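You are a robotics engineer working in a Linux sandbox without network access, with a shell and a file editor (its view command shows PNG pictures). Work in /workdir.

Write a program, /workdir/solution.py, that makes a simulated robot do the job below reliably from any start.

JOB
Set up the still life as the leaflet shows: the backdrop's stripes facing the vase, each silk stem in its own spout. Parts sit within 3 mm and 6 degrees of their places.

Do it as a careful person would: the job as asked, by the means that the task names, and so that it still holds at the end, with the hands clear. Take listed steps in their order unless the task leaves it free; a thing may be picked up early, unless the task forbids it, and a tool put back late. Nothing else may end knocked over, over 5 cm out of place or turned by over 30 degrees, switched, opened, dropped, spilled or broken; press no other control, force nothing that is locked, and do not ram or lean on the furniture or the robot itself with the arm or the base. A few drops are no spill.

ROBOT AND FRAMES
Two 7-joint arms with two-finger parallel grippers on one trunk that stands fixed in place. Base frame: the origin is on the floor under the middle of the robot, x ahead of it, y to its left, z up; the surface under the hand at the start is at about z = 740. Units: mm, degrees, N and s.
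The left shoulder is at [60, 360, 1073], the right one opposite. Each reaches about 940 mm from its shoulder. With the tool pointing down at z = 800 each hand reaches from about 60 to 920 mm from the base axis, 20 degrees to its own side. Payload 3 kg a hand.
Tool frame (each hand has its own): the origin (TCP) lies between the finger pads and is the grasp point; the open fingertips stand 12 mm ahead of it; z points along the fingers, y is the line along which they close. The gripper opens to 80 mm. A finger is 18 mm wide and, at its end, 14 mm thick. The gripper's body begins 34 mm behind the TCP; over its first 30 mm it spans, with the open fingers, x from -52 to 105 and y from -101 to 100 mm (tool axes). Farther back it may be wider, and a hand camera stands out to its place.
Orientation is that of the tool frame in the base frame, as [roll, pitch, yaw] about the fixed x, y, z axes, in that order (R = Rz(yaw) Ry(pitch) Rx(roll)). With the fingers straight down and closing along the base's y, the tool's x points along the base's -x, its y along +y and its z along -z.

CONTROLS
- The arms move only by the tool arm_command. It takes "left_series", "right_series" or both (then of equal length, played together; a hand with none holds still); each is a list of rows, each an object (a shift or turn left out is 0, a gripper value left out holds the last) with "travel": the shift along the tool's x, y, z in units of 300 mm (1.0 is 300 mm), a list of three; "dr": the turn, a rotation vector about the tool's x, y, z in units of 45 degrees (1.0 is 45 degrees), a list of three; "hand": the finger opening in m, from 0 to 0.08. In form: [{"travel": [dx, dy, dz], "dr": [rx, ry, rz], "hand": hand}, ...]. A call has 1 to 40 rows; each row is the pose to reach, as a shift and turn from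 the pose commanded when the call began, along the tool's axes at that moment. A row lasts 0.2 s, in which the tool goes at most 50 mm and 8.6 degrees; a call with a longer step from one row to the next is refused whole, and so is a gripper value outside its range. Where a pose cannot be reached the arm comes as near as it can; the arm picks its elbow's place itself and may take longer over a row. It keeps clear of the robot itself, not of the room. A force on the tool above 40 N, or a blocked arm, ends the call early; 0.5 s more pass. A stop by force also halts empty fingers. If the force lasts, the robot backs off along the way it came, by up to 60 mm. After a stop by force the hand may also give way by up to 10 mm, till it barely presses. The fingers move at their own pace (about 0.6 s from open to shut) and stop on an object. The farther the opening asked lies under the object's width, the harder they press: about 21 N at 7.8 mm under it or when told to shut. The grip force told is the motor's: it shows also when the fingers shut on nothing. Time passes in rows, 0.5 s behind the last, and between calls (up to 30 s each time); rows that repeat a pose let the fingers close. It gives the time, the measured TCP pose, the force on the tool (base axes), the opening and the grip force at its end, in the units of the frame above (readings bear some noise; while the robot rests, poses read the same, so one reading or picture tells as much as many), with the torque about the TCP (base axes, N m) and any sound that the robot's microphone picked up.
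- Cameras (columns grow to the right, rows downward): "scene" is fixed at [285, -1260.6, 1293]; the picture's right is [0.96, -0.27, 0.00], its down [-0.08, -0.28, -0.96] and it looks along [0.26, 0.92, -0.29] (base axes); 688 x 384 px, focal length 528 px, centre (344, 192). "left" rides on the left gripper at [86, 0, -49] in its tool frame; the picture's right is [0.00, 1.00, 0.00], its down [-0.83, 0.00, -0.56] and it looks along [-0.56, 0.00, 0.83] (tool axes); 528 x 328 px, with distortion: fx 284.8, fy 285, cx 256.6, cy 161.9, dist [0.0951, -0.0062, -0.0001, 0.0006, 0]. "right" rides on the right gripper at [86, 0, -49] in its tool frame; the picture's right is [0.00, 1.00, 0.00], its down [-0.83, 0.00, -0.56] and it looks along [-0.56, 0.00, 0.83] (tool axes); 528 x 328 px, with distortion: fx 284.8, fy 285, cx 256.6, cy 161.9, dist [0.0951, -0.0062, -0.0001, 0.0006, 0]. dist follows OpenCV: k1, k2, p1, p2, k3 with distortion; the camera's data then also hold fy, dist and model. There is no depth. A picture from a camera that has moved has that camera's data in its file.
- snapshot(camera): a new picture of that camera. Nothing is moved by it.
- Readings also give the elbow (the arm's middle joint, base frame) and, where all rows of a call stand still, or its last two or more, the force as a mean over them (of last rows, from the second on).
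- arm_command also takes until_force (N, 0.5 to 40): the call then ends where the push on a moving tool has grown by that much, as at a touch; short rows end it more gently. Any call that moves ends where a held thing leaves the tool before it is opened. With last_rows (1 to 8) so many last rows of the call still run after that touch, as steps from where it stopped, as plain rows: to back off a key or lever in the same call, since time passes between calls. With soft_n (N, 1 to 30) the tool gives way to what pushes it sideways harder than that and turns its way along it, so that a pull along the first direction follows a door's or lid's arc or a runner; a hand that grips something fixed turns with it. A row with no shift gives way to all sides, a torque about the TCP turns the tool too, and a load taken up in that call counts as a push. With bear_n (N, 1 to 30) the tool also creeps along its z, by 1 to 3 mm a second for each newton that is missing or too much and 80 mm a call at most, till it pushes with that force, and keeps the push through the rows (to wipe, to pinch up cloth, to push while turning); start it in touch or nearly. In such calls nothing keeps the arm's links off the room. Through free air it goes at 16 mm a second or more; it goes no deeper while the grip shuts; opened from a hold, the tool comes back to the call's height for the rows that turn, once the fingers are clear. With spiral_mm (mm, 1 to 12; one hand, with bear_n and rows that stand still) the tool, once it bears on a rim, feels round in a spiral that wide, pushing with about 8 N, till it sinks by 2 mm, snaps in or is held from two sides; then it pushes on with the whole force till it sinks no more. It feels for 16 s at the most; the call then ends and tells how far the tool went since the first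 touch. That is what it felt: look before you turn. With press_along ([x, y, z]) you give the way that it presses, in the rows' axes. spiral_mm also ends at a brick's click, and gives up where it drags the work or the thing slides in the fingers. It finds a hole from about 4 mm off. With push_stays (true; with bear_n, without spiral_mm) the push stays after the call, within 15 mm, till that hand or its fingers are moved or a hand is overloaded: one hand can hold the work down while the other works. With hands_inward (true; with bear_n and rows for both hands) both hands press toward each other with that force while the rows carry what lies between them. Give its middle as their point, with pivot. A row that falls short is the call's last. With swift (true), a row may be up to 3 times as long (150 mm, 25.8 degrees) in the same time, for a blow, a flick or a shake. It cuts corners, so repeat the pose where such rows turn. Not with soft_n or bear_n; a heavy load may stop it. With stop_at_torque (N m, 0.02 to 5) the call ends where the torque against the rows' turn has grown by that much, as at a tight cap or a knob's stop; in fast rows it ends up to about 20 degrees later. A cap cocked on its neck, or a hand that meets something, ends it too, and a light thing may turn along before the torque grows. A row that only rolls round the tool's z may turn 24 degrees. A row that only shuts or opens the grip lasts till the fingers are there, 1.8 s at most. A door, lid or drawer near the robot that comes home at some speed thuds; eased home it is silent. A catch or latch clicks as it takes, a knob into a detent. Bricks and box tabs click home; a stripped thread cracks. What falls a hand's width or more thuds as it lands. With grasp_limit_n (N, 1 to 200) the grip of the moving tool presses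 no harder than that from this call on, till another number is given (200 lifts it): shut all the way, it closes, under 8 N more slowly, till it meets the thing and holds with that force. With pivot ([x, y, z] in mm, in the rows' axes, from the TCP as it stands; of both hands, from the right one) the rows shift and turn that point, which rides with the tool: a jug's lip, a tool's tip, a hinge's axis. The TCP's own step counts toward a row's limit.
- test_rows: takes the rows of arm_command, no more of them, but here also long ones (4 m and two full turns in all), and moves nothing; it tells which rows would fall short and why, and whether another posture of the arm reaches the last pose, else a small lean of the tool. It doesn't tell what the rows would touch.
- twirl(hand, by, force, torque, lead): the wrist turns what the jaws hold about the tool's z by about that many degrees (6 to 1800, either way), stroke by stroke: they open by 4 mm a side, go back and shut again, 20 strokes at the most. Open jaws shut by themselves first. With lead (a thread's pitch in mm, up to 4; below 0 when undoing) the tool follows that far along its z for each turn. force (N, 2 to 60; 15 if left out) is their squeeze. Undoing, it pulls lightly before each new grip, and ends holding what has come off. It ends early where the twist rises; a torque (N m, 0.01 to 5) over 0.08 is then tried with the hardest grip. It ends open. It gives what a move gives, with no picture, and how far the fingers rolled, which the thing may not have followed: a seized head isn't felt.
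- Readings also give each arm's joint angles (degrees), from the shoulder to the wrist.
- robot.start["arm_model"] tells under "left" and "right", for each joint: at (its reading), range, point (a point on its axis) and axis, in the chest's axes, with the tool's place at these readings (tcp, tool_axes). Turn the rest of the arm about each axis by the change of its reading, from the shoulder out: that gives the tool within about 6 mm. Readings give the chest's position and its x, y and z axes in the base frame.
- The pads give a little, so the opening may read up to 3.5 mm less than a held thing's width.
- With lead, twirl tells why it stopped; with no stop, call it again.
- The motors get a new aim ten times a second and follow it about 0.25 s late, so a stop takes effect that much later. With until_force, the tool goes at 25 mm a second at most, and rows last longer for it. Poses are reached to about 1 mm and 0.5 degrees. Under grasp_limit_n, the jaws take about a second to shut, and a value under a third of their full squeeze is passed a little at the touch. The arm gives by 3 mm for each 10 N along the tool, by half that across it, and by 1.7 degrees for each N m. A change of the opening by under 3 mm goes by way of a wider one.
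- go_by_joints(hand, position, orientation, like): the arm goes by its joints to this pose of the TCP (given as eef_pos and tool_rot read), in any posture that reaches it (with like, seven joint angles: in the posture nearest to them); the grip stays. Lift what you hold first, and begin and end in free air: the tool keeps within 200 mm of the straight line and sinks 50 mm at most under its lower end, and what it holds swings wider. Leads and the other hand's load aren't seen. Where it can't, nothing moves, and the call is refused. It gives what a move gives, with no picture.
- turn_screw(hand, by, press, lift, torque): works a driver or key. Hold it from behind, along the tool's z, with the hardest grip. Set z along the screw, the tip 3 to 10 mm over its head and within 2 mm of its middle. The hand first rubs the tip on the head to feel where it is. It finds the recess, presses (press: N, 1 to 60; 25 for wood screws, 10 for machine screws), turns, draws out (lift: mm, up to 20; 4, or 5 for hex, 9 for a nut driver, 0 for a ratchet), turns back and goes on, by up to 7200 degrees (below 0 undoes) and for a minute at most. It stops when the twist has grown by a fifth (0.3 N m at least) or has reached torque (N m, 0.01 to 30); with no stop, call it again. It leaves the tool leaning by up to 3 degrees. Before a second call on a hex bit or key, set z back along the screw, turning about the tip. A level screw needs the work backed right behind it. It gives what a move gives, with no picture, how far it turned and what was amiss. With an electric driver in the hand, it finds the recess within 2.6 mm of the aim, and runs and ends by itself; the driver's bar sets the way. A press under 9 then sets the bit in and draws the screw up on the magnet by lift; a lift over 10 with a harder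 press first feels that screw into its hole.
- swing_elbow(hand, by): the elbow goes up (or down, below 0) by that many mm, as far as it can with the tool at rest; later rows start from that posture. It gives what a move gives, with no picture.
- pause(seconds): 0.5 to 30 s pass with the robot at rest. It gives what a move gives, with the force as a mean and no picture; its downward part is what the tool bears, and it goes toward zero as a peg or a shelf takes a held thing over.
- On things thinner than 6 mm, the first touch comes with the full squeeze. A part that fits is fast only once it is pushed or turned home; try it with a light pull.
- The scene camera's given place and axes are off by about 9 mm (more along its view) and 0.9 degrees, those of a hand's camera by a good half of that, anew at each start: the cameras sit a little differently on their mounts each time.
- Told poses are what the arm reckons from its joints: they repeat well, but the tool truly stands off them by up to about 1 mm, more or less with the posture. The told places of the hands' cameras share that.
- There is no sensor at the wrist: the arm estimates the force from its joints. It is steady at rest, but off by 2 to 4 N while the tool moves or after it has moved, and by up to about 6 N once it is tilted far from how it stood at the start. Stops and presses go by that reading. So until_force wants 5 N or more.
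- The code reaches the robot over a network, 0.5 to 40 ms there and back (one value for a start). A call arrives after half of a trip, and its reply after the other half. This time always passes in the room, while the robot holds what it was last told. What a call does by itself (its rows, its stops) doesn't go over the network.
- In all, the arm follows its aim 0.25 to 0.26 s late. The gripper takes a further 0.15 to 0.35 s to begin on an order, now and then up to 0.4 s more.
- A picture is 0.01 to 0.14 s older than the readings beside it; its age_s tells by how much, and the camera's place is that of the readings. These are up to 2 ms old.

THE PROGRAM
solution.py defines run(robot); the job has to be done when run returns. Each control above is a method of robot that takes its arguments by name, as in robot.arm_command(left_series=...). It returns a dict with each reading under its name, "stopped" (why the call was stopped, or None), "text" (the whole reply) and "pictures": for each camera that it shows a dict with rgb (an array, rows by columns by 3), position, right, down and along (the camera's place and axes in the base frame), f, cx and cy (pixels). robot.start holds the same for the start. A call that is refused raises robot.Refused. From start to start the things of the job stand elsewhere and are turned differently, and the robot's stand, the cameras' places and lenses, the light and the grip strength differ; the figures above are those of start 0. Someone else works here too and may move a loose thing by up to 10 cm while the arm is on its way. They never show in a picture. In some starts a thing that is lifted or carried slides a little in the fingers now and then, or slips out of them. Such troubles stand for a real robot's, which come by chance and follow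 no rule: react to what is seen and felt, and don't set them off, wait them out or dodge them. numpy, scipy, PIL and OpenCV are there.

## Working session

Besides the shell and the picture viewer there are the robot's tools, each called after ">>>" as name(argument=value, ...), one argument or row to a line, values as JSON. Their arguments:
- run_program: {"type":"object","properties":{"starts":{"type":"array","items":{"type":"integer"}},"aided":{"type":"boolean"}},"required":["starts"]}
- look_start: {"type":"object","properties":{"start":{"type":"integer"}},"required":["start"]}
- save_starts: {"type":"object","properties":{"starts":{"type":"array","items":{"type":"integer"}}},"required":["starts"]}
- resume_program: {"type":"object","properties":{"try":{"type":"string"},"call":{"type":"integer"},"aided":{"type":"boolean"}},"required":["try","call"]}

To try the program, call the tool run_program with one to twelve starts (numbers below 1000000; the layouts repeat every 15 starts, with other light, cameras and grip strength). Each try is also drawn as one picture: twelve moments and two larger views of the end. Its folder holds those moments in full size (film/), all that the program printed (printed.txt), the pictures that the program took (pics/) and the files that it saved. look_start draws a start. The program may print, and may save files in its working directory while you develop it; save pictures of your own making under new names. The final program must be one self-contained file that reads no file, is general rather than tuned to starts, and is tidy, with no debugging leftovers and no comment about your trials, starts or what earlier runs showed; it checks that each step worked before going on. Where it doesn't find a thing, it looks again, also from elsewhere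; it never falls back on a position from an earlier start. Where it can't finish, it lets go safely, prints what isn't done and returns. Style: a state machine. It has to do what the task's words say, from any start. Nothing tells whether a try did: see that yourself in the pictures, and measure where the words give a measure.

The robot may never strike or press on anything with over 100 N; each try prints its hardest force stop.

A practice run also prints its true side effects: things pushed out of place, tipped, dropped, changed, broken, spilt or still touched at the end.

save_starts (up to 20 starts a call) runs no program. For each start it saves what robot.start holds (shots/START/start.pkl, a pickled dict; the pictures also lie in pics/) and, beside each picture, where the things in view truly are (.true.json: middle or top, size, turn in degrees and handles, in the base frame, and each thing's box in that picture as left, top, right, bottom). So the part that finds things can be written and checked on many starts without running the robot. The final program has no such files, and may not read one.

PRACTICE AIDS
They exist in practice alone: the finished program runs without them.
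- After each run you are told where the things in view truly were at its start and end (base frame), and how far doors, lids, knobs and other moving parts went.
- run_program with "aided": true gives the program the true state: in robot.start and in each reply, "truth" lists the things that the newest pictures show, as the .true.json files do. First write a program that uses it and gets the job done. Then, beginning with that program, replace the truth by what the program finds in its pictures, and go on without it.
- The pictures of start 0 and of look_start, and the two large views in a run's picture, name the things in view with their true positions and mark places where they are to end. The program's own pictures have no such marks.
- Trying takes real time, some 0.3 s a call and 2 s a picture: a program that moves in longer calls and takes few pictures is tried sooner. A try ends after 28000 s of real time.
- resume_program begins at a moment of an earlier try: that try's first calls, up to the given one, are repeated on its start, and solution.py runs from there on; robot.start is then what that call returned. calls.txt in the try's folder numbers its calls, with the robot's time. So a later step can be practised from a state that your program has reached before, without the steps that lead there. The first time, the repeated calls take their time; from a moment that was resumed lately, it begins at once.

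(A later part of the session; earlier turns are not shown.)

```bash
cd /workdir/dev; cat src/d_parts.py; cat src/e_find.py
```

```text
# ---------------------------------------------------------------- the parts

# The stage's frame: the middle of its top, x toward the slot, y to the left, z up.
STAGE_HEIGHT = 768.0
BOARD_LEVEL, TABLE_LEVEL, RAIL_TOP = -16.0, -28.0, 22.0
STEM_RADIUS, SPOUT_DEPTH = 2.2, 29.0
RING = pose((-22, 0, 0))
SLOT = pose((58, 0, 0))
HOLDER = pose((-50, 335.5, BOARD_LEVEL), turn(Z, 90) @ turn(Y, 2))
RACK_HOLES = np.array([(x, 225, -12) for x in (70, 10, -50, -110, -170)], float)
BOARD = ((-220, -380, -30), (120, 380, BOARD_LEVEL))
PLINTH = ((-75, -140, -20), (75, 140, 0))
ON_TABLE = [BOARD, PLINTH, ((50, -136, 0), (67, 136, RAIL_TOP)), ((-46, -40, 0), (2, 40, 5)),
            ((-200, 200, -20), (100, 250, 24)), ((-188, 326, -20), (88, 346, 8))]
ROOM = [((-262, -502, -100), (450, 1600, TABLE_LEVEL)), ((-390, 503, -100), (450, 1600, TABLE_LEVEL)),
        ((-120, 700, -30), (450, 1600, 70)), ((200, 750, -30), (450, 1600, 260)), ((445, -2000, -800), (900, 2000, 1500))]
LEAFLET_LEAN = pose(R=turn(Y, 36))
ROBOT_BASE = block(np.eye(4), (-400, -560, 0), (240, 560, 745))
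HALF_TURN = pose(R=turn(Z, 180))
ROLLS = [pose(R=turn(Z, roll)) for roll in range(0, 360, 6)]

# The lid's frame: the middle of its plug's underside, y along the row. A spout's: its mouth, z outward.
SPOUTS = {name: pose((0, side * y, z), turn(X, -side * lean)) for name, side, y, z, lean in (
    ("rose", 1, 0, 46.1, 0), ("daisy", 1, 23.5, 44.8, 18), ("poppy", -1, 23.5, 44.8, 18),
    ("sprig", -1, 44.2, 40.8, 36), ("fern", 1, 44.2, 40.8, 36))}


def stage_shape():
    lines = []
    for side, k in itertools.product((1, -1), range(-5, 6)):
        t = np.arange(-20, 20) * 0.17 + 0.08
        p = np.c_[45.8 + 45.5 * t, 9.9 + 44.95 * (k + side * t), 0 * t]
        plain = (abs(p[:, 0] + 14) < 56) & (abs(p[:, 1]) < 135) & (norm((p - RING[:3, 3]) / [36, 54, 1]) > 1)
        lines += [p[i:i + 2] for i in np.nonzero(plain[1:] & plain[:-1])[0]]
    return Shape([corners((-75, -140, BOARD_LEVEL), (75, 140, 0)), corners((50, -135.5, 0), (66.3, 135.5, RAIL_TOP))],
                 "white", [(curve(*lines), "dark", 1, Z),
                           (curve(line((58, -125, 21), (58, 125, 21), 6)), "dark", 4, Z),
                           (curve(loop(apply(RING, oval(24.5, 40.6, 2.6, 48)))), "dark", 6, Z)], step=6)


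STAGE = stage_shape()
LEAFLET = Shape([apply(LEAFLET_LEAN, corners((0, -210, 0), (0.5, 210, 328)))], "white", step=8)


class Grip:
    """A family of holds, each a tool pose in a part's frame with a cost, less those that come too near some blocks.

    The fingers come and go at opening; they are told squeeze, press with force at most, and have to read within width.
    """

    def __init__(self, holds, opening, width, squeeze=0, force=FULL_FORCE, blocks=None, hand=None):
        self.opening, self.width, self.squeeze, self.force = opening, width, squeeze, force
        self.holds, self.costs = (np.array(x, float) for x in zip(*holds))
        if blocks:
            room = Space(blocks).hand_room(self.holds, hand_balls(opening) if hand is None else hand)
            self.holds, self.costs = self.holds[room > 1.5], (self.costs + 2 * np.maximum(0, 6 - room))[room > 1.5]


class Part:
    """A loose part, all in its own frame.

    shape, probes: its looks. boxes: its bulk, as (low, high, rounding). twins: turns that leave it alike.
    grips: the first takes it to its seat; the others serve only to put it aside.
    base, seat: what it belongs on, and where. entry: the poses that lead into the seat, with at most push newtons;
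    it counts as entered within slack of the last. nudges: the shifts to try where it catches on the way.
    easing: the steps by which the fingers let go. tolerance: the distance and angle within which it is left in its seat;
    drift: how many times as much it may show later on.
    foot: the points to be watched meanwhile, best from this distance and elevation. rest: how it is laid down.
    has_play: it can be set straight in its seat. sunk_shape: its looks with the lower end in a hole, if they differ.
    """

    twins, rest, peek, push, slack = [np.eye(4), HALF_TURN], pose(1.5 * Z), np.zeros(3), 7, 2.5
    sunk_shape, ends, has_play, is_leaf = None, None, False, False
    hover, tolerance, drift, easing = 25, (2.5, 3.5), 1.4, (3.2,)
    nudges = [0.9 * way for way in (X, -X, Y, -Y)]

    def __init__(self, height):
        self.middle = height / 2 * Z
        self.balls = np.concatenate([balls(lattice(low, high, max(1.2 * r, 4 if low[:2] == high[:2] else 18)), r)
                                     for low, high, r in self.boxes])

    def blocks(self, T=np.eye(4)):
        return [block(T, *box) for box in self.boxes]

    def balls_at(self, T):
        return np.c_[apply(T, self.balls[:, :3]), self.balls[:, 3]]

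    def sharpened(self, T, views, loose, sunk):
        """A pose that fits the whole shape, made more exact by the clearest edges."""
        return T

    def gripped(self, T):
        """The pose that the closing fingers give it."""
        return T

    def believed(self, seen, reckoned):
        """Where it is in the hand, from what the pictures show and what the hold lets one expect."""
        return seen

    def resting(self, T):
        """The pose in which to let go of it, once it is pushed home at T."""
        return T

    def settled(self, T):
        """How it comes to lie when it is let go at T over the board."""
        return T

    def misfit(self, T, seat):
        """How far and by how many degrees it is off a seat."""
        return min((gap(T @ twin, seat) for twin in self.twins), key=lambda off: off[1])


class Backdrop(Part):
    """Its frame: the middle of its lower edge, with the stripes facing -x.

    It enters the slot corner first. The slot has play, so it has to be left balanced on its edge.
    """

    base, seat, twins, rest, peek = "stage", SLOT, [np.eye(4)], None, -45 * X
    boxes, hover, easing, has_play = [((0, -128, 2), (0, 128, 248), 2)], 40, (3.2, 6.5), True
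    foot, watching, tolerance, drift = lattice((-4, -125, 30), (-4, 125, 130), 125), (300, 25, 60), (1.15, 2.0), 1.9
    nudges = [by * X for by in (-0.8, 0.8, -1.6, 1.6)] + [1.5 * Y, -1.5 * Y]
    entry = [pose((back, 130 - inward, height), turn(X, -tilt)) @ pose(-130 * Y) for back, inward, height, tilt in (
        (0, 3, 29, 2), (0, 3, 15, 2), (0, -0.7, 15, 2), (0, -0.7, 14, 0), (0, 0, 8, 0), (0, 0, -1.5, 0))]

    def __init__(self):
        self.shape, self.sunk_shape = self.face(0), self.face(RAIL_TOP + 2)
        self.ends = [(lattice((-2, -124, low), (-2, 124, low + 2), 62), "daisy", weight)
                     for low, weight in ((1, 1), (-3, -1), (247, 1), (251, -1))]
        self.probes = [(lattice((-2, -124, 50), (-2, 124, 236), 62), "daisy", 1.6),
                       (lattice((-2, -93, 50), (-2, 93, 236), 62), "daisy", -1)]
        super().__init__(250)
        ways = [*itertools.product((0, 30, 60, 90), (0, 15, 25, 35), (0,)), (110, 35, 50), (110, 50, 50)]
        holds = [(pose((0, y, z), turn(X, -lean) @ axes(-Z, side * Y)), 0.4 * y + 1.5 * (z - 228) + 0.3 * lean + extra)
                 for (y, lean, extra), z, side in itertools.product(ways, (228, 234), (1, -1))]
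        self.grips = [Grip(holds, 44, (1.2, 4.5), blocks=self.blocks(pose(2 * Z)), hand=PALM)]

    @staticmethod
    def face(low):
        """The edges of the card and of its stripes, from this height on."""
        rim = [(-1.5, -130, low), (-1.5, -130, 250), (-1.5, 130, 250), (-1.5, 130, low)] + [(-1.5, -130, 0)] * (low == 0)
        edges = [line(a, b, 8) for a, b in zip(rim, rim[1:])]
        for y, side in itertools.product((-92.7, -30.9, 30.9, 92.7), (1, -1)):
            edges.append(line((-1.5, y + 10.7 * side, low + 4), (-1.5, y + 10.7 * side, 246), 12)[::side])
        return Shape([], "", [(curve(*edges), "yellow", 0, -X)])

    def gripped(self, T):
        """Where it leans in a slot, they set it upright."""
        return pose(T[:3, 3], axes(Z, T[:3, 0])) if angle(T[:3, 2], Z) < 5 else T

    def believed(self, seen, reckoned):
        """Across the card, the fingers tell as much as the pictures."""
        return seen @ pose(0.6 * apply(inv(seen) @ reckoned, 228 * Z) * X)

    def misfit(self, T, seat):
        """The slot holds its foot, so its lean tells best how far its middle is off."""
        off = inv(seat) @ T
        return max(norm(off[:3, 3] * [0.4, 0.5, 1]), abs(off[0, :3] @ self.middle)), gap(T, seat)[1]


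class Vase(Part):
    """Its frame: the middle of its foot, y along its length. The fingers hold it from inside."""

    base, seat, entry, push = "stage", RING, [pose(11 * Z), pose(1.2 * Z)], 6
    nudges = [1.6 * way for way in (Y, -Y, X, -X)]
    grips = [Grip([(pose(84 * Z, TOOL_DOWN), 0)], 12, (36, 44.2), squeeze=45)]
    foot, watching = lattice((-15, -35, 15), (-15, 35, 70), 35), (260, 25, 80)
    boxes = [((0, -18, 18), (0, 18, 24), 18), ((0, -28, 40), (0, 28, 60), 27.5), ((-12, -35, 78), (12, 35, 78), 10)]

    def __init__(self):
        rings = [oval(b, a, z) for z, a, b in ((0, 36, 18.5), (4, 36, 18.5), (10, 40.2, 20.2), (20, 47.2, 23.5),
                                               (30, 52.5, 26), (42, 55, 27.5), (55, 53.8, 26.8), (68, 50.6, 25),
                                               (78, 45.3, 22.2), (88, 45.1, 22))]
        self.mouth = Shape([], "", [(curve(loop(oval(17.9, 41.1, 88, 96))), "dark", 0, Z)])
        self.shape = Shape([np.r_[a, b] for a, b in zip(rings, rings[1:])], "blue", self.mouth.marks, step=3)
        self.probes = [(np.r_[oval(18, 44, 40, 10), oval(14, 36, 78, 8)], "glaze", 2), (oval(42, 70, 45, 16), "glaze", -1)]
        super().__init__(88)

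    def sharpened(self, T, views, loose, sunk):
        if angle(T[:3, 2], Z) > 5:
            return T
        upright = pose(apply(T, 88 * Z) - 88 * Z, axes(Z, T[:3, 0]))
        return fit(self.mouth, upright, views, (loose, loose, loose / 3, 0, 0, loose), (4, 3, 2, 2))[0]

    def believed(self, seen, reckoned):
        """The fingers centre it more exactly than its glossy outline shows."""
        off = seen[:3, 3] - reckoned[:3, 3]
        return seen if norm(off[:2]) > 4 or angle(seen[:3, 2], reckoned[:3, 2]) > 4 else shifted(reckoned, off[2] * Z)


class Lid(Part):
    """It is held by an outer spout, with the hand's body turned away from the backdrop."""

    base, seat, entry, push = "vase", pose(80.5 * Z), [pose(13 * Z), pose(0.7 * Z)], 6
    foot, watching = lattice((-18, -35, -5), (-18, 35, 35), 35), (220, 15, 80)
    boxes = [((-14, -37, 7), (14, 37, 7), 7), ((0, -26, 20), (0, 26, 30), 6.5), ((0, -42, 36), (0, 42, 39), 7)]

    def __init__(self):
        tubes = [apply(S, np.r_[oval(6.6, 6.6, 0, 16), oval(6.6, 6.6, -35, 16)]) for S in SPOUTS.values()]
        bores = [(curve(loop(apply(S, oval(3, 3, -1.6, 10)))), "dark", 0, S[:3, 2]) for S in SPOUTS.values()]
        self.shape = Shape([np.r_[oval(23.4, 46.5, 7.3), oval(23.4, 46.5, 13.4)]] + tubes, "white", bores, step=2.5)
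        inside, outside = np.r_[oval(15, 36, 13, 10), [apply(S, -8 * Z) for S in SPOUTS.values()]], oval(42, 66, 8, 16)
        self.probes = [(points, colour, sign * weight) for points, sign in ((inside, 1), (outside, -1))
                       for colour, weight in (("china", 0.8), ("pale", 1), ("white", 2))]
        super().__init__(46)
        others = [block(S, -30 * Z, -6.5 * Z, 6.5) for name, S in SPOUTS.items() if name != "fern"] + self.blocks()[:1]
        spare = [(SPOUTS["fern"] @ self.spout_hold(roll, lean), 15 + 0.2 * abs(lean))
                 for roll in range(-60, 61, 15) for lean in range(-80, 81, 20)]
        spare = Grip(spare, 20, (9, 17), blocks=others)
        middle = [(SPOUTS["rose"] @ self.spout_hold(0, lean), 10 + 0.3 * abs(lean)) for lean in range(-40, 41, 20)]
        self.grips = [Grip(self.both_ways([(SPOUTS["fern"] @ self.spout_hold(-45, 30), 0)]), 21, (9, 17)),
                      Grip(self.both_ways([*zip(spare.holds, spare.costs), *middle]), 20, (9, 17))]

    @staticmethod
    def spout_hold(roll, lean):
        R = turn(Z, roll) @ axes(-Z, Y) @ turn(Y, lean)
        return pose(-R @ (-1.5, 0, 1), R)

    @staticmethod
    def both_ways(holds):
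        mirror = np.diag([1.0, -1, 1, 1])
        return [(g @ half, cost) for hold, cost in holds for g in (hold, mirror @ hold @ mirror) for half in Part.twins]


class Stem(Part):
    """A silk stem. Its frame: its tip, z toward its head."""

    base, entry, rest = "lid", [pose((SPOUT_DEPTH + 5) * Z), pose(0.5 * Z)], pose(4 * Z, turn(Y, 81))
    easing, has_play, slack, drift = (), True, 5, 1.25
    foot, watching, tolerance = line((SPOUT_DEPTH - 6) * Z, (SPOUT_DEPTH + 40) * Z, 10), (200, 10, 80), (3.5, 5.5)

    def __init__(self, name, bare, length, head, probes, blades=()):
        self.bare, self.length, self.is_leaf = bare, length, bool(blades)
        self.seat = SPOUTS[name] @ pose(-SPOUT_DEPTH * Z)
        self.shape = Rod(0, bare, True, not blades, blades)
        self.boxes = [((0, 0, 2), (0, 0, bare), STEM_RADIUS), *head]
        self.probes = [(line(4 * Z, (bare - 4) * Z, 5), "stalk", 1), (line(-6 * Z, -14 * Z, 4), "stalk", -0.3), *probes]
        self.ends = [(line(Z, 5 * Z, 1), "stalk", 1), (line(-Z, -5 * Z, 1), "stalk", -1)]
        if not blades:
            self.ends += [(bare * Z - 1.2 * points, colour, weight) for points, colour, weight in self.ends]
        super().__init__(length)
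        self.sunk_shape = Rod(SPOUT_DEPTH + 2, bare, False, not blades, blades)

    @staticmethod
    def holds(heights, rolls, leans, depths, turns=(0,)):
        """Holds from the side, with the stem so deep between the fingertips. Unturned, the camera is toward its tip."""
        for height, roll, lean, depth, turned in itertools.product(heights, rolls, leans, depths, turns):
            R = turn(Z, roll) @ axes(X, -Z) @ turn(Y, lean) @ turn(Z, turned)
            yield pose(height * Z - (12 - depth) * R[:, 2], R), 0.35 * (11 - depth) ** 2

    def stalk_grip(self, holds):
        return Grip(holds, 11, (1.8, 6.5), blocks=self.blocks()[1:])


class Flower(Stem):
    """Where its stalk cannot be reached, it is lifted by the head, gently, since a hard squeeze would eject it."""

    twins = ROLLS

    def __init__(self, name, bare, length, head, probes):
        super().__init__(name, bare, length, [((0, 0, bare + 4), (0, 0, bare + 8), 4.5), head], probes)
        low = self.holds((51, 58, 65, 72), (0,), (0, 10, 20), (3, 4.5, 7, 10))
        anywhere = self.holds(range(bare - 5, 12, -6), (0,), range(-36, 37, 12), (3, 5, 9), (0, 180))
        across_head = self.holds([head[0][2]], (0,), range(-36, 37, 12), (7,), range(0, 360, 20))
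        along_head = self.holds([head[0][2] + 1], (0, 2, 4), (-8, 0, 8), (-6, -4, -2, 1), (80, 90, 100, 260, 270, 280))
        along_head = [shifted(g, side * Y) for (g, _), side in itertools.product(along_head, (-10, -5, 0, 5, 10))]
        self.grips = [
            self.stalk_grip([(g, cost + 0.3 * (g[2, 3] - 50) + 25 * abs(g[2, 2] + 0.2)) for g, cost in low]),
< truncated lines 271-273 >
...40 * abs(g[2, 0]) + 4 * norm(g[:2, 3] * [1, 0.7])) for g in along_head], 52, (3, 42), force=5,
                 blocks=self.blocks())]

    def misfit(self, T, seat):
        return norm(T[:3, 3] - seat[:3, 3]), angle(T[:3, 2], seat[:3, 2])


def leaflet(foot, across, tip, width, bow=0.0):
    """A lens from a height on the stem to a point beside it, bowed so far toward -x."""
    foot, tip = foot * Z, across * Y + tip * Z
    side = width * unit(np.cross(X, tip - foot))
    profile = ((0, 0, 0.57), (0.1, 0.24, 0.7), (0.25, 0.72, 0.87), (0.42, 1, 1), (0.6, 0.95, 1), (0.8, 0.57, 0.92), (1, 0, 0.74))
    return np.array([foot + t * (tip - foot) + w * way - b * bow * X for t, w, b in profile for way in (side, -side, 0.8 * X, -0.8 * X)])


class Leaf(Stem):
    """Its leaflets spread along y, in pairs and with one at the top."""

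    def __init__(self, name, bare, pairs, top, bow, boxes, inside):
        pairs, length = [(foot, side * across, tip, width) for foot, across, tip, width in pairs for side in (1, -1)], top[2]
        stalk = np.concatenate([oval(STEM_RADIUS, STEM_RADIUS, z, 8) for z in (bare - 1, top[0])])
        blades = [leaflet(*blade) for blade in (*pairs, top)] + [stalk]
        self.bowed = Shape([leaflet(*blade, bow) for blade in pairs] + [leaflet(*top, bow / 2)], "green", step=3)
        outside = [(13, bare - 20), (13, bare - 10), (12, length + 6), (30, bare + 30)]
        inside, outside = (np.array([(0, side * y, z) for y, z in points for side in (1, -1)]) for points in (inside, outside))
        super().__init__(name, bare, length, [((0, -y, low), (0, y, high), 2.5) for y, low, high in boxes],
                         [(inside, name, 1), (outside, name, -0.7)], blades)
        rolls = [side * roll for side in (1, -1) for roll in range(35, 71, 5)]
        standing = self.holds((55, 60, 64), rolls, (10, 17, 24), (9,), (180,))
        lying = [(g, cost + 25) for g, cost in self.holds((54, 60, 66), range(-30, 31, 15), (0, 12, 24), (2, 3, 5, 9))]
        self.grips = [self.stalk_grip([*standing, *lying]),
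                      self.stalk_grip(self.holds(range(20, 70, 12), range(-75, 90, 15), (-24, 0, 24), (2, 4, 9), (0, 180)))]

    def sharpened(self, T, views, loose, sunk):
        """The stalk alone tells best where it is, and the leaflets, whichever way they are bowed, how it is rolled."""
        if sunk:
            fits = [fit(self.bowed, T @ twin, views, (2, 2, 2, 1, 1, 8)) for twin in self.twins]
            across = max(fits, key=lambda found: found[1])[0][:3, 0]
            T = pose(T[:3, 3], axes(T[:3, 2], across * np.sign(across @ T[:3, 0])))
        T = fit(Rod(sunk * (SPOUT_DEPTH + 2), self.bare, not sunk), T, views, (1, 1, 1.5, 1, 1, 0), (3, 2, 2))[0]
        lies_flat = abs(T[2, 0]) > 0.96
        return pose(T[:3, 3], axes(T[:3, 2], np.sign(T[2, 0]) * Z)) if lies_flat else T

    def believed(self, seen, reckoned):
        """The fingers keep its roll better than the pictures show it."""
        return pose(seen[:3, 3], axes(seen[:3, 2], reckoned[:3, 0]))

    def settled(self, T):
        return pose(T[:3, 3] - 1.8 * Z, axes(T[:3, 2] * [1, 1, 0], Z)) if abs(T[2, 2]) < 0.3 else T

    def resting(self, T):
        """Sagging as far as the spout lets it, so that it does not roll along a finger."""
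        pivot = apply(T, SPOUT_DEPTH / 2 * Z)
        return pose(pivot, turn(unit(np.cross(Z, T[:3, 2])), 3)) @ pose(-pivot) @ T


def bloom(name, bare):
    points = np.r_[line((bare + 12) * Z, (bare + 30) * Z, 5), oval(11, 11, bare + 24, 6)]
    return Flower(name, bare, bare + 35, ((-5.5, -5.5, bare + 22), (5.5, 5.5, bare + 22), 14), [(points, name, 1)])


# In the leaflet's order.
PARTS = {
    "backdrop": Backdrop(),
    "vase": Vase(),
    "lid": Lid(),
    "rose": bloom("rose", 100),
    "daisy": Flower("daisy", 130, 148, ((-14, -14, 143), (14, 14, 143), 6.5),
                    [(line(133 * Z, 141 * Z, 2), "daisy", 1), (line(136 * Z, 150 * Z, 4), "stalk", -0.3)]),
    "poppy": bloom("poppy", 120),
    "sprig": Leaf("sprig", 80, [(foot, 21.9, foot + 24.7, 8) for foot in (79.8, 102.3, 124.9)], (123, 0, 155.6, 8), 2.2,
                  [(21, 83, 152)], [(12, 92), (12, 115), (12, 138), (3, 145)]),
    "fern": Leaf("fern", 82, [(82 + 58.6 * t, 23.6 - 20.1 * t + 3.7 * t * t, 94 + 59.8 * t - 4.5 * t * t, 3.4)
                              for t in np.linspace(0, 1, 9)], (140.7, 0, 159, 3), 0.4,
                 [(20, 86, 108), (12, 108, 132), (5, 132, 155)], [(7, 87), (13, 90), (9, 102), (7, 118), (3, 138)]),
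}
STEMS = list(SPOUTS)


# ---------------------------------------------------------------- finding things in pictures

def rim(low, high, step):
    """Points round a level rectangle."""
    points = lattice(low, high, step)
    return points[np.isclose(points[:, :2], low[:2]).any(1) | np.isclose(points[:, :2], high[:2]).any(1)]


def find_stage(view):
    probes = [(rim((-66, -130, 0), (40, 130, 0), 35), "white", 1),
              (rim((-100, -165, BOARD_LEVEL), (108, 165, BOARD_LEVEL), 40), "white", -0.7),
              (apply(RING, oval(24.5, 40.6, 2.6, 16)), "white", -0.3)]
    poses = spread_out(pose((0, 0, STAGE_HEIGHT)), (480, -300, 0), (900, 300, 0), 8, (-10, 0, 10))
    for guess in peaks(poses, evidence([view], poses, probes), 4, 30):
        T, share = fit(STAGE, guess, [view], (15, 15, 6, 0.5, 0.5, 6), (12, 8, 5, 3, 2, 2))
        if share > 0.45:
            return pose((*T[:2, 3], STAGE_HEIGHT), axes(Z, T[:3, 0]))
    return None


def find_leaflet(views, stage):
    inside = np.r_[line((0, -200, 5), (0, 200, 5), 25), line((0, 204, 5), (0, 204, 120), 25)]
    probes = [(apply(LEAFLET_LEAN, inside), "white", 1),
              (np.r_[line((-9, -200, 0), (-9, 200, 0), 25), line((-4, 222, 0), (40, 222, 0), 9)], "white", -1)]
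    poses = spread_out(stage, (130, -310, TABLE_LEVEL), (260, -200, TABLE_LEVEL), 5, range(-10, 11, 2))
    guess = poses[np.argmax(evidence(views, poses, probes))]
    T, share = fit(LEAFLET, guess, views, (6, 10, 0, 0, 0, 2), (6, 4, 3, 2))
    return T if share > 0.2 else None


def views_of(views, T, part, count=5):
    """The nearest few views that show a part."""
    points = apply(T, part.balls[:, :3])
    shown = [(view.shows(view.project(points), view.depth(points)).mean(), view) for view in views]
    shown = [(norm(view.eye - points.mean(0)) / share, k, view) for k, (share, view) in enumerate(shown) if share > 0.3]
    return [view for *_, view in sorted(shown)[:count]]


def refit(part, T, views, loose=3.0, shape=None, wobble=0.7):
    """A part's pose as the views show it, if it is about at T; else None."""
    spread = [loose] * 5 + [0 if isinstance(part, Flower) else 2 * loose]
    wobble *= len(views) > 1
    T, share = fit(shape or part.shape, T, views, spread, (12, 8, 5, 3, 2, 2), wobble)
    if part.ends and shape is None:
        shifts = np.arange(-1.0, 1.01, 1 / 32) * part.middle[2] / 3
        shift = shifts[np.argmax(evidence(views, [T @ pose(s * Z) for s in shifts], part.ends) - 0.12 * abs(shifts / shifts[0]))]
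        other = fit(part.shape, T @ pose(shift * Z), views, spread, (5, 3, 2, 2), wobble)
        T, share = other if abs(shift) < 4 or other[1] > share - 0.08 else (T, share)
    if share < 0.35 or not (shape or part.shape).is_filled(T, views):
        return None
    return part.sharpened(T, views, loose, shape is not None)


def find_backdrop(views, stage):
    """In the holder or the slot, either way round."""
    part = PARTS["backdrop"]
    poses = np.array([stage @ place @ pose(y * Y) @ half for place in (HOLDER, SLOT)
                      for y in range(-100, 101, 4) for half in Part.twins])
    facing = [[view for view in views if unit(view.eye - apply(T, part.middle)) @ T[:3, 0] < -0.25] for T in poses]
    scores = [evidence(near, [T], part.probes)[0] for T, near in zip(poses, facing)]
    best = np.argmax(scores)
    near = views_of(facing[best], poses[best], part)
    return refit(part, poses[best], near, 4, part.sunk_shape) if scores[best] > 0.5 and near else None


def standing(stage, low, high, step, yaws):
    """Upright poses all over a rectangle, each on the table, the board or the stage."""
    poses = spread_out(np.eye(4), (*low, TABLE_LEVEL), (*high, TABLE_LEVEL), step, yaws)
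    for low, high in (BOARD, PLINTH):
        poses[((poses[:, :2, 3] > low[:2]) & (poses[:, :2, 3] < high[:2])).all(1), 2, 3] = high[2]
    return stage @ poses


def find_solid(name, views, stage, room, seat):
    """The vase or the lid: first the likely places, then the best fit among its turns at each."""
    part, best = PARTS[name], (0.42, None)
    poses = standing(stage, (-270, -480), (340, 480), 12, (0, 60, 120))
    poses = np.array([*poses[room.distance(poses[:, :3, 3] + 30 * Z) > 15], *([] if seat is None else [seat])])
    tilts = [(0, 0, 0)] + [(0, 28, 0), (0, -28, 0), (16, 0, 0), (-16, 0, 0)] * (name == "lid")
    turns = [turn(Z, yaw) @ from_rotvec(tilt) for yaw in range(0, 180, 15) for tilt in tilts]
    for place in peaks(poses, evidence(views, poses, part.probes), 7, 60):
        near = views_of(views, place, part)
        poses = np.array([pose(place[:3, 3] + part.middle + by - R @ part.middle, R)
                          for R in turns for by in lattice((-10, -10, -6), (10, 10, 6), 7)])
        scores = evidence(near, poses, part.probes).reshape(len(turns), -1)
        for k in np.argsort(-scores.max(1))[:4] if len(near) > 1 and best[0] < 0.6 else ():
            guess = poses[k * scores.shape[1] + np.argmax(scores[k])]
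            T, share = fit(part.shape, guess, [copy.copy(view) for view in near], (10, 10, 10, 12, 12, 12),
                           (10, 8, 6, 4, 3, 2, 2), wobble=0.7)
            if share > best[0] and evidence(near, [T], part.probes)[0] > 0.6:
                best = share, T
    return best[1]


def strokes(view, known):
    """Straight green strokes that no known stem explains, each as the normal of its plane of sight and its end rays."""
    mask = (view.channel("green") > 0.018) & (view.open_to > 30)
    for name in set(known) & set(STEMS):
        for low, high, rounding in PARTS[name].boxes:
            mask &= ~view.hull(apply(known[name], corners(np.subtract(low, rounding), np.add(high, rounding))), 3)
    count, labels = cv2.connectedComponents(cv2.dilate(mask.astype(np.uint8), None, iterations=2))
    pixels, labels, found = np.argwhere(mask)[:, ::-1], labels[mask], []
    random = np.random.default_rng(0)
    for label in np.nonzero(np.bincount(labels, minlength=count) > 20)[0]:
        rays = view.rays(pixels[labels == label])
        for _ in range(3):
            if len(rays) < 20:
                break
            normals = unit(np.cross(*rays[random.integers(len(rays), size=(2, 60))]))
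            off = abs(rays @ normals.T) * view.f[0]
            near = off[:, np.argmax((off < 2).sum(0) * (norm(normals) > 0.5))] < 5
            for _ in range(2):
                normal, way, _ = np.linalg.eigh(rays[near].T @ rays[near])[1].T
                near = abs(rays @ normal) * view.f[0] < 4
            run = rays[near] @ way
            if len(run) > 12 and np.ptp(run) * view.f[0] > 14:
                found.append((view, normal, rays[near][[np.argmin(run), np.argmax(run)]]))
            rays = rays[abs(rays @ normal) * view.f[0] > 6]
    return found


def over_table(stage, point):
    x, y, z = apply(inv(stage), point)
    return -300 < x < 420 and -520 < y < 620 and -40 < z < 280


def green_lines(views, stage, known):
    """Lines in space along which the views agree on green: poses at their middles, z along them."""
    poses = []
    for (one, n1, rays1), (two, n2, rays2) in itertools.combinations([s for v in views for s in strokes(v, known)], 2):
        if one is two or norm(np.cross(n1, n2)) < 0.12:
            continue
        way = unit(np.cross(n1, n2))
        ends = np.array([a.eye + rays * ((b.eye - a.eye) @ n / (rays @ n + 1e-9))[:, None]
                         for a, rays, b, n in ((one, rays1, two, n2), (two, rays2, one, n1))])
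        run = np.sort(ends @ way, axis=1)
        low, high = run[:, 0].max(), run[:, 1].min()
        middle = ends[0, 0] + way * ((low + high) / 2 - ends[0, 0] @ way)
        if high - low > 20 and np.ptp(run) < 200 and over_table(stage, middle):
            poses.append(pose(middle, axes(way, -Z if abs(way[2]) < 0.95 else X)))
    if not poses:
        return []
    scores = evidence(views, poses, [(line(-25 * Z, 25 * Z, 5), "stalk", 1)])
    lines = []
    for k in np.argsort(-scores)[:200]:
        ends = apply(poses[k], [-20 * Z, 20 * Z])
        if scores[k] > 0.4 and all(norm(apply(inv(T), ends)[:, :2]).max() > 5 for T in lines):
            lines.append(poses[k])
    return lines[:24]


def find_stems(names, views, stage, known, seats):
    """Tries each stem in the rack's holes, in its seat and along the green lines, to see where it fits best."""
    lines, offers, found = green_lines(views, stage, known), [], {}
    for name in names:
        part = PARTS[name]
        rolls = range(0, 180, 30) if part.is_leaf else (0,)
        holes = [stage @ pose(hole) for hole in RACK_HOLES] + [seats[name]] * (seats[name] is not None)
        groups = [(0.3, [T @ pose(R=from_rotvec(tilt) @ turn(Z, roll)) for roll in rolls
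                         for tilt in lattice((-2.5, -2.5, 0), (2.5, 2.5, 0), 2.5)]) for T in holes]
        groups += [(0, [T @ pose(R=turn(X, flip) @ turn(Z, roll)) @ pose(-s * Z) for flip in (0, 180) for roll in rolls
                        for s in np.arange(8, part.length if part.is_leaf else part.bare, 3)]) for T in lines]
        for bonus, poses in groups:
            scores = evidence(views_of(views, poses[len(poses) // 4], part, 8), poses, part.probes)
            offers.append((scores.max() + bonus, name, poses[np.argmax(scores)], part.sunk_shape if bonus else None))
    for score, name, T, shape in sorted(offers, key=lambda offer: -offer[0]):
        middle = apply(T, PARTS[name].bare / 2 * Z)
        taken = any(norm(apply(inv(K), middle) * [1, 1, 0]) < 3 and norm(apply(K, 70 * Z) - middle) < 80
                    for other, K in {**known, **found}.items() if other in STEMS)
        near = [copy.copy(view) for view in views_of(views, T, PARTS[name])]
        if score > 1.1 and name not in found and not taken and len(near) > 1:
            T = refit(PARTS[name], T, near, 3, shape)
            if T is not None:
                found[name] = T
    return found


def green_spots(views, stage, known):
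    """Places at which some picture shows a stroke that is still unexplained, the longest first."""
    spots = []
    for view, _, rays in sorted((s for v in views for s in strokes(v, known)), key=lambda s: s[2][0] @ s[2][1]):
        ray = rays.mean(0)
        spot = view.eye + ray * (STAGE_HEIGHT - view.eye[2]) / min(ray[2], -1e-3)
        if over_table(stage, spot) and all(norm(spot - other) > 90 for other in spots):
            spots.append(spot)
    return spots[:3]
```

```bash
cd /workdir/dev; cat lg; cat xlog.py; ls ../runs | grep ^039; ./lg 039_start418 . 200 170 | head -120
```

```text
#!/bin/bash
# lg RUN from-pattern lines [width]
awk -v p="$2" '$0~p{f=1} f' /workdir/runs/*$1/debug.txt | grep -v 'fit#.* rod ' | sed 's/  */ /g; s/\[ /[/g; s/ \]/]/g; s/stopped in row/STOP row/; s/the force on the tool changed by as much as was asked.*//' | head -$3 | cut -c1-${4:-130}


import pickle,time,os,traceback
np.set_printoptions(suppress=True,precision=2,linewidth=200)
_T0=time.time(); FITS=[]; TRUTH={}; JOB=[None]; NAMES={id(STAGE):'stage',id(LEAFLET):'leaflet'}; NV=[0]
for _n,_p in PARTS.items(): NAMES[id(_p.sunk_shape)]=_n+"_seated"; NAMES[id(getattr(_p,"mouth",0))]="mouth"; NAMES[id(_p.shape)]=_n
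def _d(*a): print('  .',*a,file=DBG); DBG.flush()
DBG=open('debug.txt','w')
_print=print
def print(*a,**k):
    _print(*a,**k)
    if 'file' not in k: _print('!!',*a,file=DBG)
def _rel(T):
    j=JOB[0]; T=T if j.stage is None else inv(j.stage)@T
    return f'{T[:3,3].round(1)} z{T[:3,2].round(3)} y{T[:3,1].round(2)}'
def slim(v):
    d=dict(v.__dict__); d['channels']={}; d['raw']=v.raw.astype(np.uint8); d['open_to']=v.open_to.astype(np.float16); return d
_look=Arm.look
def _l(self,*a):
    v=_look(self,*a); v.hand=self.name; v.tool=self.T; v.n=NV[0]; NV[0]+=1
    pickle.dump(slim(v),open(f'v{v.n:03}.pkl','wb'))
    s=v.T[:3,2]; _d(f'view {v.n} {self.name} az{np.degrees(np.arctan2(s[1],s[0])):.0f} el{-np.degrees(np.arcsin(s[2])):.0f} eye',(v.eye-(0 if JOB[0].stage is None else JOB[0].stage[:3,3])).round())
    return v
Arm.look=_l
_fit=fit
def fit(shape,T,views,spread,*a,**k):
    before=[v.T for v in views]; r=_fit(shape,T,views,spread,*a,**k); nm=NAMES.get(id(shape),'rod')
    FITS.append(dict(name=nm,T0=T,T=r[0],share=r[1],views=[v.n for v in views],before=before,after=[v.T for v in views],white=[v.white for v in views],state=STATE[0]))
    if STATE[0] not in('survey','search'):
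        _d(f'fit#{len(FITS)-1} {nm} v{[v.n for v in views]} sh{r[1]:.2f} met{[int(edges_met(shape,r[0],v).sum()) for v in views]} d{(inv(T)@r[0])[:3,3].round(1)} r{rotvec(inv(T)@r[0]).round(1)}',_rel(r[0]))
    return r
STATE=['']; CALLS=[0]; LAST=[0]
STEP=['']; AIDED=[False]; LOGGED={}
FULL=dict(backdrop='striped backdrop',vase='flat vase',lid='five spout lid',sprig='silk leaf sprig',fern='silk fern',rose='silk rose',daisy='silk daisy',poppy='silk poppy')
def note_truth(r):
    j=JOB[0]
    for t in r.get('truth') or []:
        TRUTH[t['name']]=t; AIDED[0]=True; n=t['name']; o=LOGGED.setdefault(n,t)
        if j.move and FULL[j.move.name]==n and STATE[0] not in('inspect_part','fetch','check'): LOGGED[n]=t
        elif j.stage is not None and (norm(np.subtract(o['centre'],t['centre']))>1.2 or n in('silk fern','silk leaf sprig') and abs(o['yaw']-t['yaw'])>2):
            _d('MOVED',n,(np.array(o['centre'])-j.stage[:3,3]).round(1),o['yaw'],'->',(np.array(t['centre'])-j.stage[:3,3]).round(1),t['yaw'],t.get('tilt')); LOGGED[n]=t
class Spy:
    def __init__(s,r): s.r=r; s.Refused=r.Refused; s.start=r.start
    def __getattr__(s,n):
        f=getattr(s.r,n)
        def g(**k):
            CALLS[0]+=1; time_cpu=min(30,time.process_time()-LAST[0])
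            try: r=f(**k)
            except s.Refused as e: _d('REFUSED',n,str(e)[:150]); raise
            LAST[0]=time.process_time()
            note_truth(r)
            j=JOB[0]; m=j.move
            if n=='arm_command' and m and AIDED[0] and (m.part.is_leaf and STATE[0] in('grasp','leave') or m.name=='backdrop' and STATE[0]=='leave'):
                note_truth(s.r.snapshot(camera='scene')); CALLS[0]+=1; t=TRUTH.get(FULL[m.name]); j.readings.update({k_:v for k_,v in r.items() if k_!='pictures'})
                H=m.held; y=H[:3,1]*np.sign(H[1,1])
                if t: STEP[0]=f"T{(np.array(t['centre'])-j.stage[:3,3]).round(1)} yaw{t['yaw']:.0f} B{(apply(H,m.part.middle)-j.stage[:3,3]).round(1)} yaw{np.degrees(np.arctan2(-y[1],-y[0])):.0f}"
            if n=='arm_command':
                h='left' if 'left_series' in k else 'right'
                _d(f'#{CALLS[0]} cmd {h} rows{len(k[h+"_series"])} op{r[h+"_opening"]} F{r[h+"_contact_force"]}',STEP[0],(r.get('stopped') or '').replace('the force on the tool changed by as much as was asked','TOUCH').split(';')[0][:110],r.get('sound') or ''); STEP[0]=''
            elif n=='go_by_joints':
                a=JOB[0].arms[k['hand']]; q0,t0=a.q,a.readings['time']; a.note(r); extra=r['time']-t0-(time_cpu)-.7-abs(a.q-q0).max()/43; err=abs(a.q-k['like']).max()
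                if len(a.load) or err>6 or extra>1.5 or r.get('stopped') or r.get('sound'):
                    _d(f'#{CALLS[0]} swing {k["hand"]} to',apply(inv(JOB[0].stage)@a.T,a.load[:,:3].mean(0)).round() if len(a.load) else '',f'err{err:.0f} extra{extra:+.1f}','DETOUR' if extra>1.0 or err>10 else '',f'op{a.opening}',r.get('stopped') or '',r.get('sound') or '')
            elif r.get('stopped') or r.get('sound'): _d(f'#{CALLS[0]}',n,r.get('stopped'),r.get('sound'))
            return r
        return g
def _wrap(n):
    f=getattr(Job,n)
    def g(self):
        STATE[0]=n; m=self.move
        _print(f'{n} #{CALLS[0]} t{self.readings["time"]:.0f} r{time.time()-_T0:.0f} cpu{time.process_time():.0f}',f'{m.name} {m.arm.name} {"seat" if m.to_seat else "ASIDE"} c{m.cost:.0f} o{m.grip.opening} hold{m.hold[:3,3].round(1)} z{m.hold[:3,2].round(2)}' if m and n in('inspect_part','fetch','carry','insert') else '',file=DBG)
        if n=='choose':
            for k,T in self.places.items():
                if SEEN.get(k) is not T and (k not in SEEN or gap(SEEN[k],T)[0]>1): _d('place',k,_rel(T),'SEATED' if self.is_seated(k) else '',np.round(PARTS[k].misfit(T,self.seat_of(k)),1) if self.seat_of(k) is not None else '')
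                if SEEN.get(k) is not T and (k not in SEEN or gap(SEEN[k],T)[0]>1):
                    for nm,t in TRUTH.items():
                        if k in nm and not any(w in nm for w in ('holder','rack')) and not (k=='vase' and 'lid' in nm): _d('   true',nm,(np.array(t['centre'])-self.stage[:3,3]).round(1),t.get('yaw'),t.get('tilt'))
                SEEN[k]=T
        if n in('choose','finish'): pickle.dump(dict(fits=FITS,stage=self.stage,leaflet=self.leaflet,places=self.places),open('fits.pkl','wb'))
        if n=='choose': pickle.dump(dict(stage=self.stage,leaflet=self.leaflet,places=self.places,tried=self.tried,leeway=self.leeway,arms={h:(a.mount,a.white,a.home,a.aim) for h,a in self.arms.items()},model=self.robot.start['arm_model']),open(f'state{CALLS[0]:03}.pkl','wb'))
        return f(self)
    g.__name__=n; setattr(Job,n,g)
SEEN={}
for _n in 'survey search choose reconsider inspect_part fetch grasp examine carry lay_down leave_aside align insert confirm leave check retake review recover finish'.split(): _wrap(_n)
def run(robot):
    st=None
    if os.path.exists('/workdir/dev/resume.txt') and robot.start['time']>1:
        st=pickle.load(open(open('/workdir/dev/resume.txt').read().strip(),'rb')); robot.start['arm_model']=st['model']
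    j=JOB[0]=Job(Spy(robot))
    if st:
        j.stage,j.leaflet,j.places,j.tried=st['stage'],st['leaflet'],st['places'],st['tried']; j.calibrated=list(HANDS); j.leeway=st.get('leeway',j.leeway)
        for h,a in j.arms.items(): a.mount,a.white,a.home,a.aim=st['arms'][h]
        j.survey=j.choose
    try: j.run()
    except Exception: print(traceback.format_exc())
    pickle.dump(dict(fits=FITS,stage=j.stage,leaflet=j.leaflet,places=j.places),open('fits.pkl','wb'))
    _print('stage',j.stage[:3,3],'calls',CALLS[0],'real',round(time.time()-_T0))
039_start303
039_start307
039_start412
039_start414
039_start416
039_start417
039_start418
039_start450
039_start452
039_start455
039_start459
039_start461
survey #0 t0 r0 cpu1 
 . view 0 right az15 el62 eye [462. -108. 1192.]
 . view 1 left az-0 el56 eye [-174. 0. 257.]
 . view 2 left az-65 el48 eye [-88. 188. 231.]
 . view 3 left az-89 el86 eye [-1. 22. 309.]
 . view 4 left az45 el52 eye [-135. -135. 245.]
 . view 5 left az88 el88 eye [-3. -11. 310.]
 . view 6 right az0 el56 eye [-173. -0. 257.]
 . view 7 right az65 el48 eye [-87. -188. 231.]
 . view 8 right az91 el86 eye [-0. -23. 309.]
 . view 9 right az-45 el52 eye [-135. 134. 244.]
 . view 10 right az-79 el88 eye [-2. 11. 309.]
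search #37 t51 r57 cpu2 
 . view 11 left az-30 el70 eye [-45. 411. 368.]
 . view 12 left az-60 el68 eye [-132. 530. 363.]
 . view 13 left az10 el55 eye [-292. 256. 321.]
 . view 14 left az-15 el66 eye [-313. 175. 358.]
 . view 15 left az-15 el60 eye [-48. 225. 339.]
 . view 16 right az25 el56 eye [-49. -70. 340.]
 . view 17 right az31 el70 eye [-58. -326. 381.]
 . view 18 right az11 el61 eye [-305. -311. 358.]
 . view 19 right az1 el62 eye [-317. -18. 358.]
choose #67 t91 r117 cpu11 
 . place backdrop [-51.7 335.7 -16.3] z[0. 0.04 1.] y[-1. -0. 0.] [174.3 90.2]
 . true striped backdrop [-49.7 340.2 109.] 0.0 2
 . place vase [48.1 -350. -17.7] z[0.01 -0.02 1.] y[-0.88 -0.48 0.] [357.4 61.2]
 . true flat vase [47.3 -350.8 28.] -151.0 0
 . place lid [-123.5 -161.1 -14.1] z[-0.01 0. 1.] y[-0.25 -0.97 0.] 
 . true five spout lid [-122.7 -160.8 8.] -105.0 0
 . place rose [-124. 110.1 -13.9] z[-0.91 0.41 0.05] y[-0.41 -0.91 0.] 
 . true silk rose [-184.7 138.2 -10.] 104.0 88
 . true small rose gouache pot [77.3 727.2 -8.] -99.0 0
 . place daisy [-100.5 -66.4 -13.1] z[-0.6 0.79 0.14] y[-0.79 -0.61 -0.] 
 . true silk daisy [-143.7 -7.8 -3.] -141.0 82
 . place sprig [-111.2 226. -11.9] z[-0.02 -0. 1.] y[-0. 1. 0.] 
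 . true silk leaf sprig [-110.7 225.2 66.] -90.0 1
 . place poppy [29.6 425.9 -26.9] z[-0.98 -0.15 0.15] y[0.15 -0.99 0.] 
 . true silk poppy [-43.7 413.2 -15.] -74.0 82
 . place fern [10.5 225.8 -12.3] z[-0.01 0. 1.] y[-0.03 1. -0.] 
 . true silk fern [10.3 225.2 67.] -90.0 0
inspect_part #67 t91 r117 cpu12 backdrop left seat c97 o44 hold[0. 60. 228.] z[0. 0. -1.]
 . view 20 left az50 el40 eye [-189. 184. 343.]
 . view 21 left az125 el40 eye [67. 167. 341.]
 . fit#27 backdrop_seated v[20, 21] sh0.79 met[175, 172] d[-0.9 -2.4 0.7] r[-0.4 -0.2 -0.1] [-49.3 334.9 -15.6] z[-0. 0.04 1.] y[-1. -0. -0.]
fetch #74 t115 r136 cpu12 backdrop left seat c96 o44 hold[0. 60. 228.] z[0. 0. -1.]
 . #75 cmd left rows5 op44.1 F[-3.3, -2.5, 0.2] 
 . #76 swing left to err6 extra+0.1 op44.1 
 . view 22 left az-0 el56 eye [-191. 294. 306.]
 . fit#28 backdrop_seated v[20, 21, 22] sh0.79 met[187, 166, 61] d[0.5 0.5 0.] r[-0.1 -0.1 -0.2] [-49.8 335.4 -15.5] z[-0. 0.04 1.] y[-1. 0. -0.]
grasp #78 t123 r143 cpu13 
 . #79 cmd left rows6 op44.1 F[-2.3, -3.3, 0.6] 
 . #80 cmd left rows9 op44.1 F[-3.8, -3.3, -0.1] 
 . #81 cmd left rows5 op2.9 F[-2.3, -4.2, -1.4] 
 . #82 cmd left rows6 op2.9 F[-1.3, -2.2, -3.3] 
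examine #82 t131 r153 cpu13 
carry #82 t131 r153 cpu13 backdrop left seat c96 o44 hold[-0. 60.2 227.8] z[-0. 0. -1.]
 . #83 swing left to [59. 281. 203.] err0 extra+0.2 op2.9 
 . #84 swing left to [128. 224. 221.] err1 extra+0.2 op2.9 
 . #85 swing left to [59. 2. 197.] err1 extra-0.0 op2.9 
align #85 t136 r162 cpu13 
 . view 23 right az30 el24 eye [-185. -135. 211.]
 . view 24 right az-21 el25 eye [-206. 91. 209.]
 . view 25 left az-90 el54 eye [62. 148. 339.]
 . fit#29 stage v[23, 24, 25] sh0.85 met[284, 281, 196] d[-0. 0. 0.] r[0. 0. -0.] [-0. 0. 0.] z[0. -0. 1.] y[0. 1. 0.]
 . fit#30 backdrop v[23, 24, 25] sh0.67 met[111, 120, 0] d[-0.2 -2.4 -0.8] r[0.1 0.2 0.5] [57.3 -4.7 72.7] z[0.01 0.03 1.] y[-0.01 1. -0.03]
 . fit#31 backdrop v[23, 24, 25] sh0.69 met[113, 121, 0] d[-0. -0.1 -1.2] r[-0.1 0. 0.] [57.3 -4.8 72.8] z[0.01 0.03 1.] y[-0.01 1. -0.03]
 . #94 cmd left rows13 op2.9 F[-1.8, -2.5, -2.0] 
 . view 26 right az-21 el25 eye [-206. 91. 209.]
 . view 27 left az-90 el54 eye [62. 150. 299.]
 . fit#32 stage v[26, 27] sh0.79 met[276, 204] d[-0. -0. 0.] r[0. 0. 0.] [-0. -0. 0.] z[0. -0. 1.] y[-0. 1. 0.]
 . fit#33 backdrop v[26, 27, 23] sh0.72 met[161, 0, 110] d[-0.2 0. 0.2] r[-0.1 0. -0.2] [59.5 -3.6 33.9] z[-0.01 0.04 1.] y[0. 1. -0.04]
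 . fit#34 backdrop v[26, 27, 23] sh0.73 met[164, 0, 111] d[-0.1 -0. -1.2] r[-0. 0. -0.] [59.4 -3.7 34.] z[-0.01 0.04 1.] y[0. 1. -0.04]
insert #96 t153 r189 cpu17 backdrop left seat c96 o44 hold[0.3 62.6 228.2] z[0. 0. -1.]
 . #97 cmd left rows11 op2.9 F[-1.2, -3.7, 0.1] 
 . #98 cmd left rows6 op2.9 F[-1.5, -2.4, -0.5] 
 . #99 cmd left rows8 op2.9 F[-1.5, -4.0, -0.8] 
 . #100 cmd left rows7 op2.9 F[-1.2, -2.2, -3.6] 
 . #101 cmd left rows9 op2.9 F[-1.0, -3.6, 1.3] 
leave #101 t164 r207 cpu17 
 . #103 cmd left rows3 op2.9 F[-0.6, -2.6, -0.5] T[58.3 0.2 125.] yaw-90 B[57.8 -0.4 125.2] yaw-90 
 . #105 cmd left rows5 op5.5 F[-2.0, -2.9, -0.8] T[58.3 0.2 125.] yaw-90 B[57.8 -0.4 125.2] yaw-90 
 . #107 cmd left rows5 op9.1 F[-1.7, -2.5, -1.2] T[57.3 0.2 125.] yaw-90 B[57.8 -0.5 125.2] yaw-90 
 . #109 cmd left rows5 op44.3 F[-2.2, -3.0, -1.0] T[53.3 0.2 125.] yaw-90 B[57.8 -0.4 125.2] yaw-90 
 . #111 cmd left rows6 op44.3 F[-2.5, -2.4, -1.2] T[53.3 0.2 125.] yaw-90 B[58.1 -0.3 175.] yaw-90 
check #111 t172 r222 cpu17 
 . view 28 left az-90 el56 eye [62. 144. 320.]
 . view 29 right az-21 el25 eye [-205. 91. 209.]
 . view 30 right az40 el25 eye [-160. -176. 205.]
 . fit#35 stage v[28, 29, 30] sh0.70 met[159, 233, 261] d[-0. -0. 0.] r[0. -0. 0.] [-0. -0. 0.] z[-0. -0. 1.] y[-0. 1. 0.]
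 . fit#36 backdrop_seated v[28, 29, 30] sh0.73 met[0, 126, 167] d[0.8 -0. -0.3] r[0.1 -2.5 0.2] [58.3 -1. -0.1] z[-0.04 0. 1.] y[-0. 1. -0.]
 . view 31 left az-30 el25 eye [-176. 136. 203.]
 . view 32 left az20 el25 eye [-199. -86. 203.]
 . fit#37 stage v[28, 29, 30, 31, 32] sh0.72 met[159, 233, 261, 229, 226] d[-0. 0. 0.] r[0. -0. 0.] [-0. 0. 0.] z[-0. -0. 1.] y[-0. 1. 0.]
 . fit#38 backdrop_seated v[28, 29, 30, 31, 32] sh0.71 met[0, 154, 138, 107, 105] d[-0.5 0.5 0.] r[0.1 0.1 -0.2] [57.8 -0.5 -0.1] z[-0.04 0. 1.] y[-0. 1. -0.]
 . view 33 right az30 el24 eye [-188. -135. 211.]
 . view 34 right az-20 el25 eye [-206. 96. 211.]
 . fit#39 stage v[28, 29, 30, 31, 32, 33, 34] sh0.74 met[159, 233, 261, 229, 226, 240, 241] d[-0. -0. 0.] r[0. -0. 0.] [-0. -0. 0.] z[-0. -0. 1.] y[-0. 1. 0.]
 . fit#40 backdrop_seated v[28, 29, 30, 31, 32, 33, 34] sh0.71 met[0, 145, 142, 102, 110, 122, 115] d[-0.2 -0.2 -0.] r[-0. -0. 0.1] [57.6 -0.6 -0.1] z[-0.04 0. 1.] y[-0. 
choose #134 t208 r253 cpu20 
 . place backdrop [57.6 -0.6 -0.1] z[-0.04 0. 1.] y[-0. 1. -0.] [4.8 2.2]
 . true striped backdrop [53.3 0.2 125.] -90.0 3
inspect_part #134 t208 r253 cpu21 backdrop left seat c113 o44 hold[0. 30. 228.] z[0. -0.26 -0.97]
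 . view 35 left az-25 el40 eye [-140. 92. 359.]
 . view 36 left az25 el20 eye [-187. -104. 277.]
 . fit#41 backdrop_seated v[35, 36] sh0.84 met[195, 186] d[-1.8 -0.2 0.4] r[-0.1 -0. -0.1] [55.8 -0.8 0.2] z[-0.04 0. 1.] y[-0. 1. -0.]
fetch #141 t221 r264 cpu22 backdrop left seat c110 o44 hold[0. 60. 228.] z[0. 0. -1.]
 . #142 cmd left rows5 op44.3 F[-2.0, -1.1, -0.6] 
 . view 37 left az-90 el56 eye [14. 141. 318.]
 . fit#42 backdrop_seated v[35, 36, 37] sh0.81 met[200, 190, 11] d[-0.1 0.2 -0.] r[-0.1 0.2 -0.] [55.7 -0.6 0.2] z[-0.04 0. 1.] y[-0. 1. -0.]
!! the backdrop is not where it should be
search #147 t233 r271 cpu22 
 . view 38 right az25 el59 eye [-85. -61. 275.]
 . MOVED striped backdrop [53.3 0.2 125.] -90.0 -> [64.3 0.2 125.] -90.0 3
 . view 39 right az100 el39 eye [98. -281. 252.]
 . #154 swing right to err23 extra+0.3 DETOUR op80.0 stopped (right hand): the force on the tool passed its limit at 40 N (the readings are from after the stop); the comm
!! search: the right arm was stopped on its way: stopped (right hand): the force on the tool passed its limit at 40 N (the readings are from after the stop); the commande
recover #154 t244 r281 cpu23 
choose #154 t244 r281 cpu23 
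search #154 t244 r281 cpu23 
 . view 40 left az-28 el71 eye [-5. 380. 370.]
```

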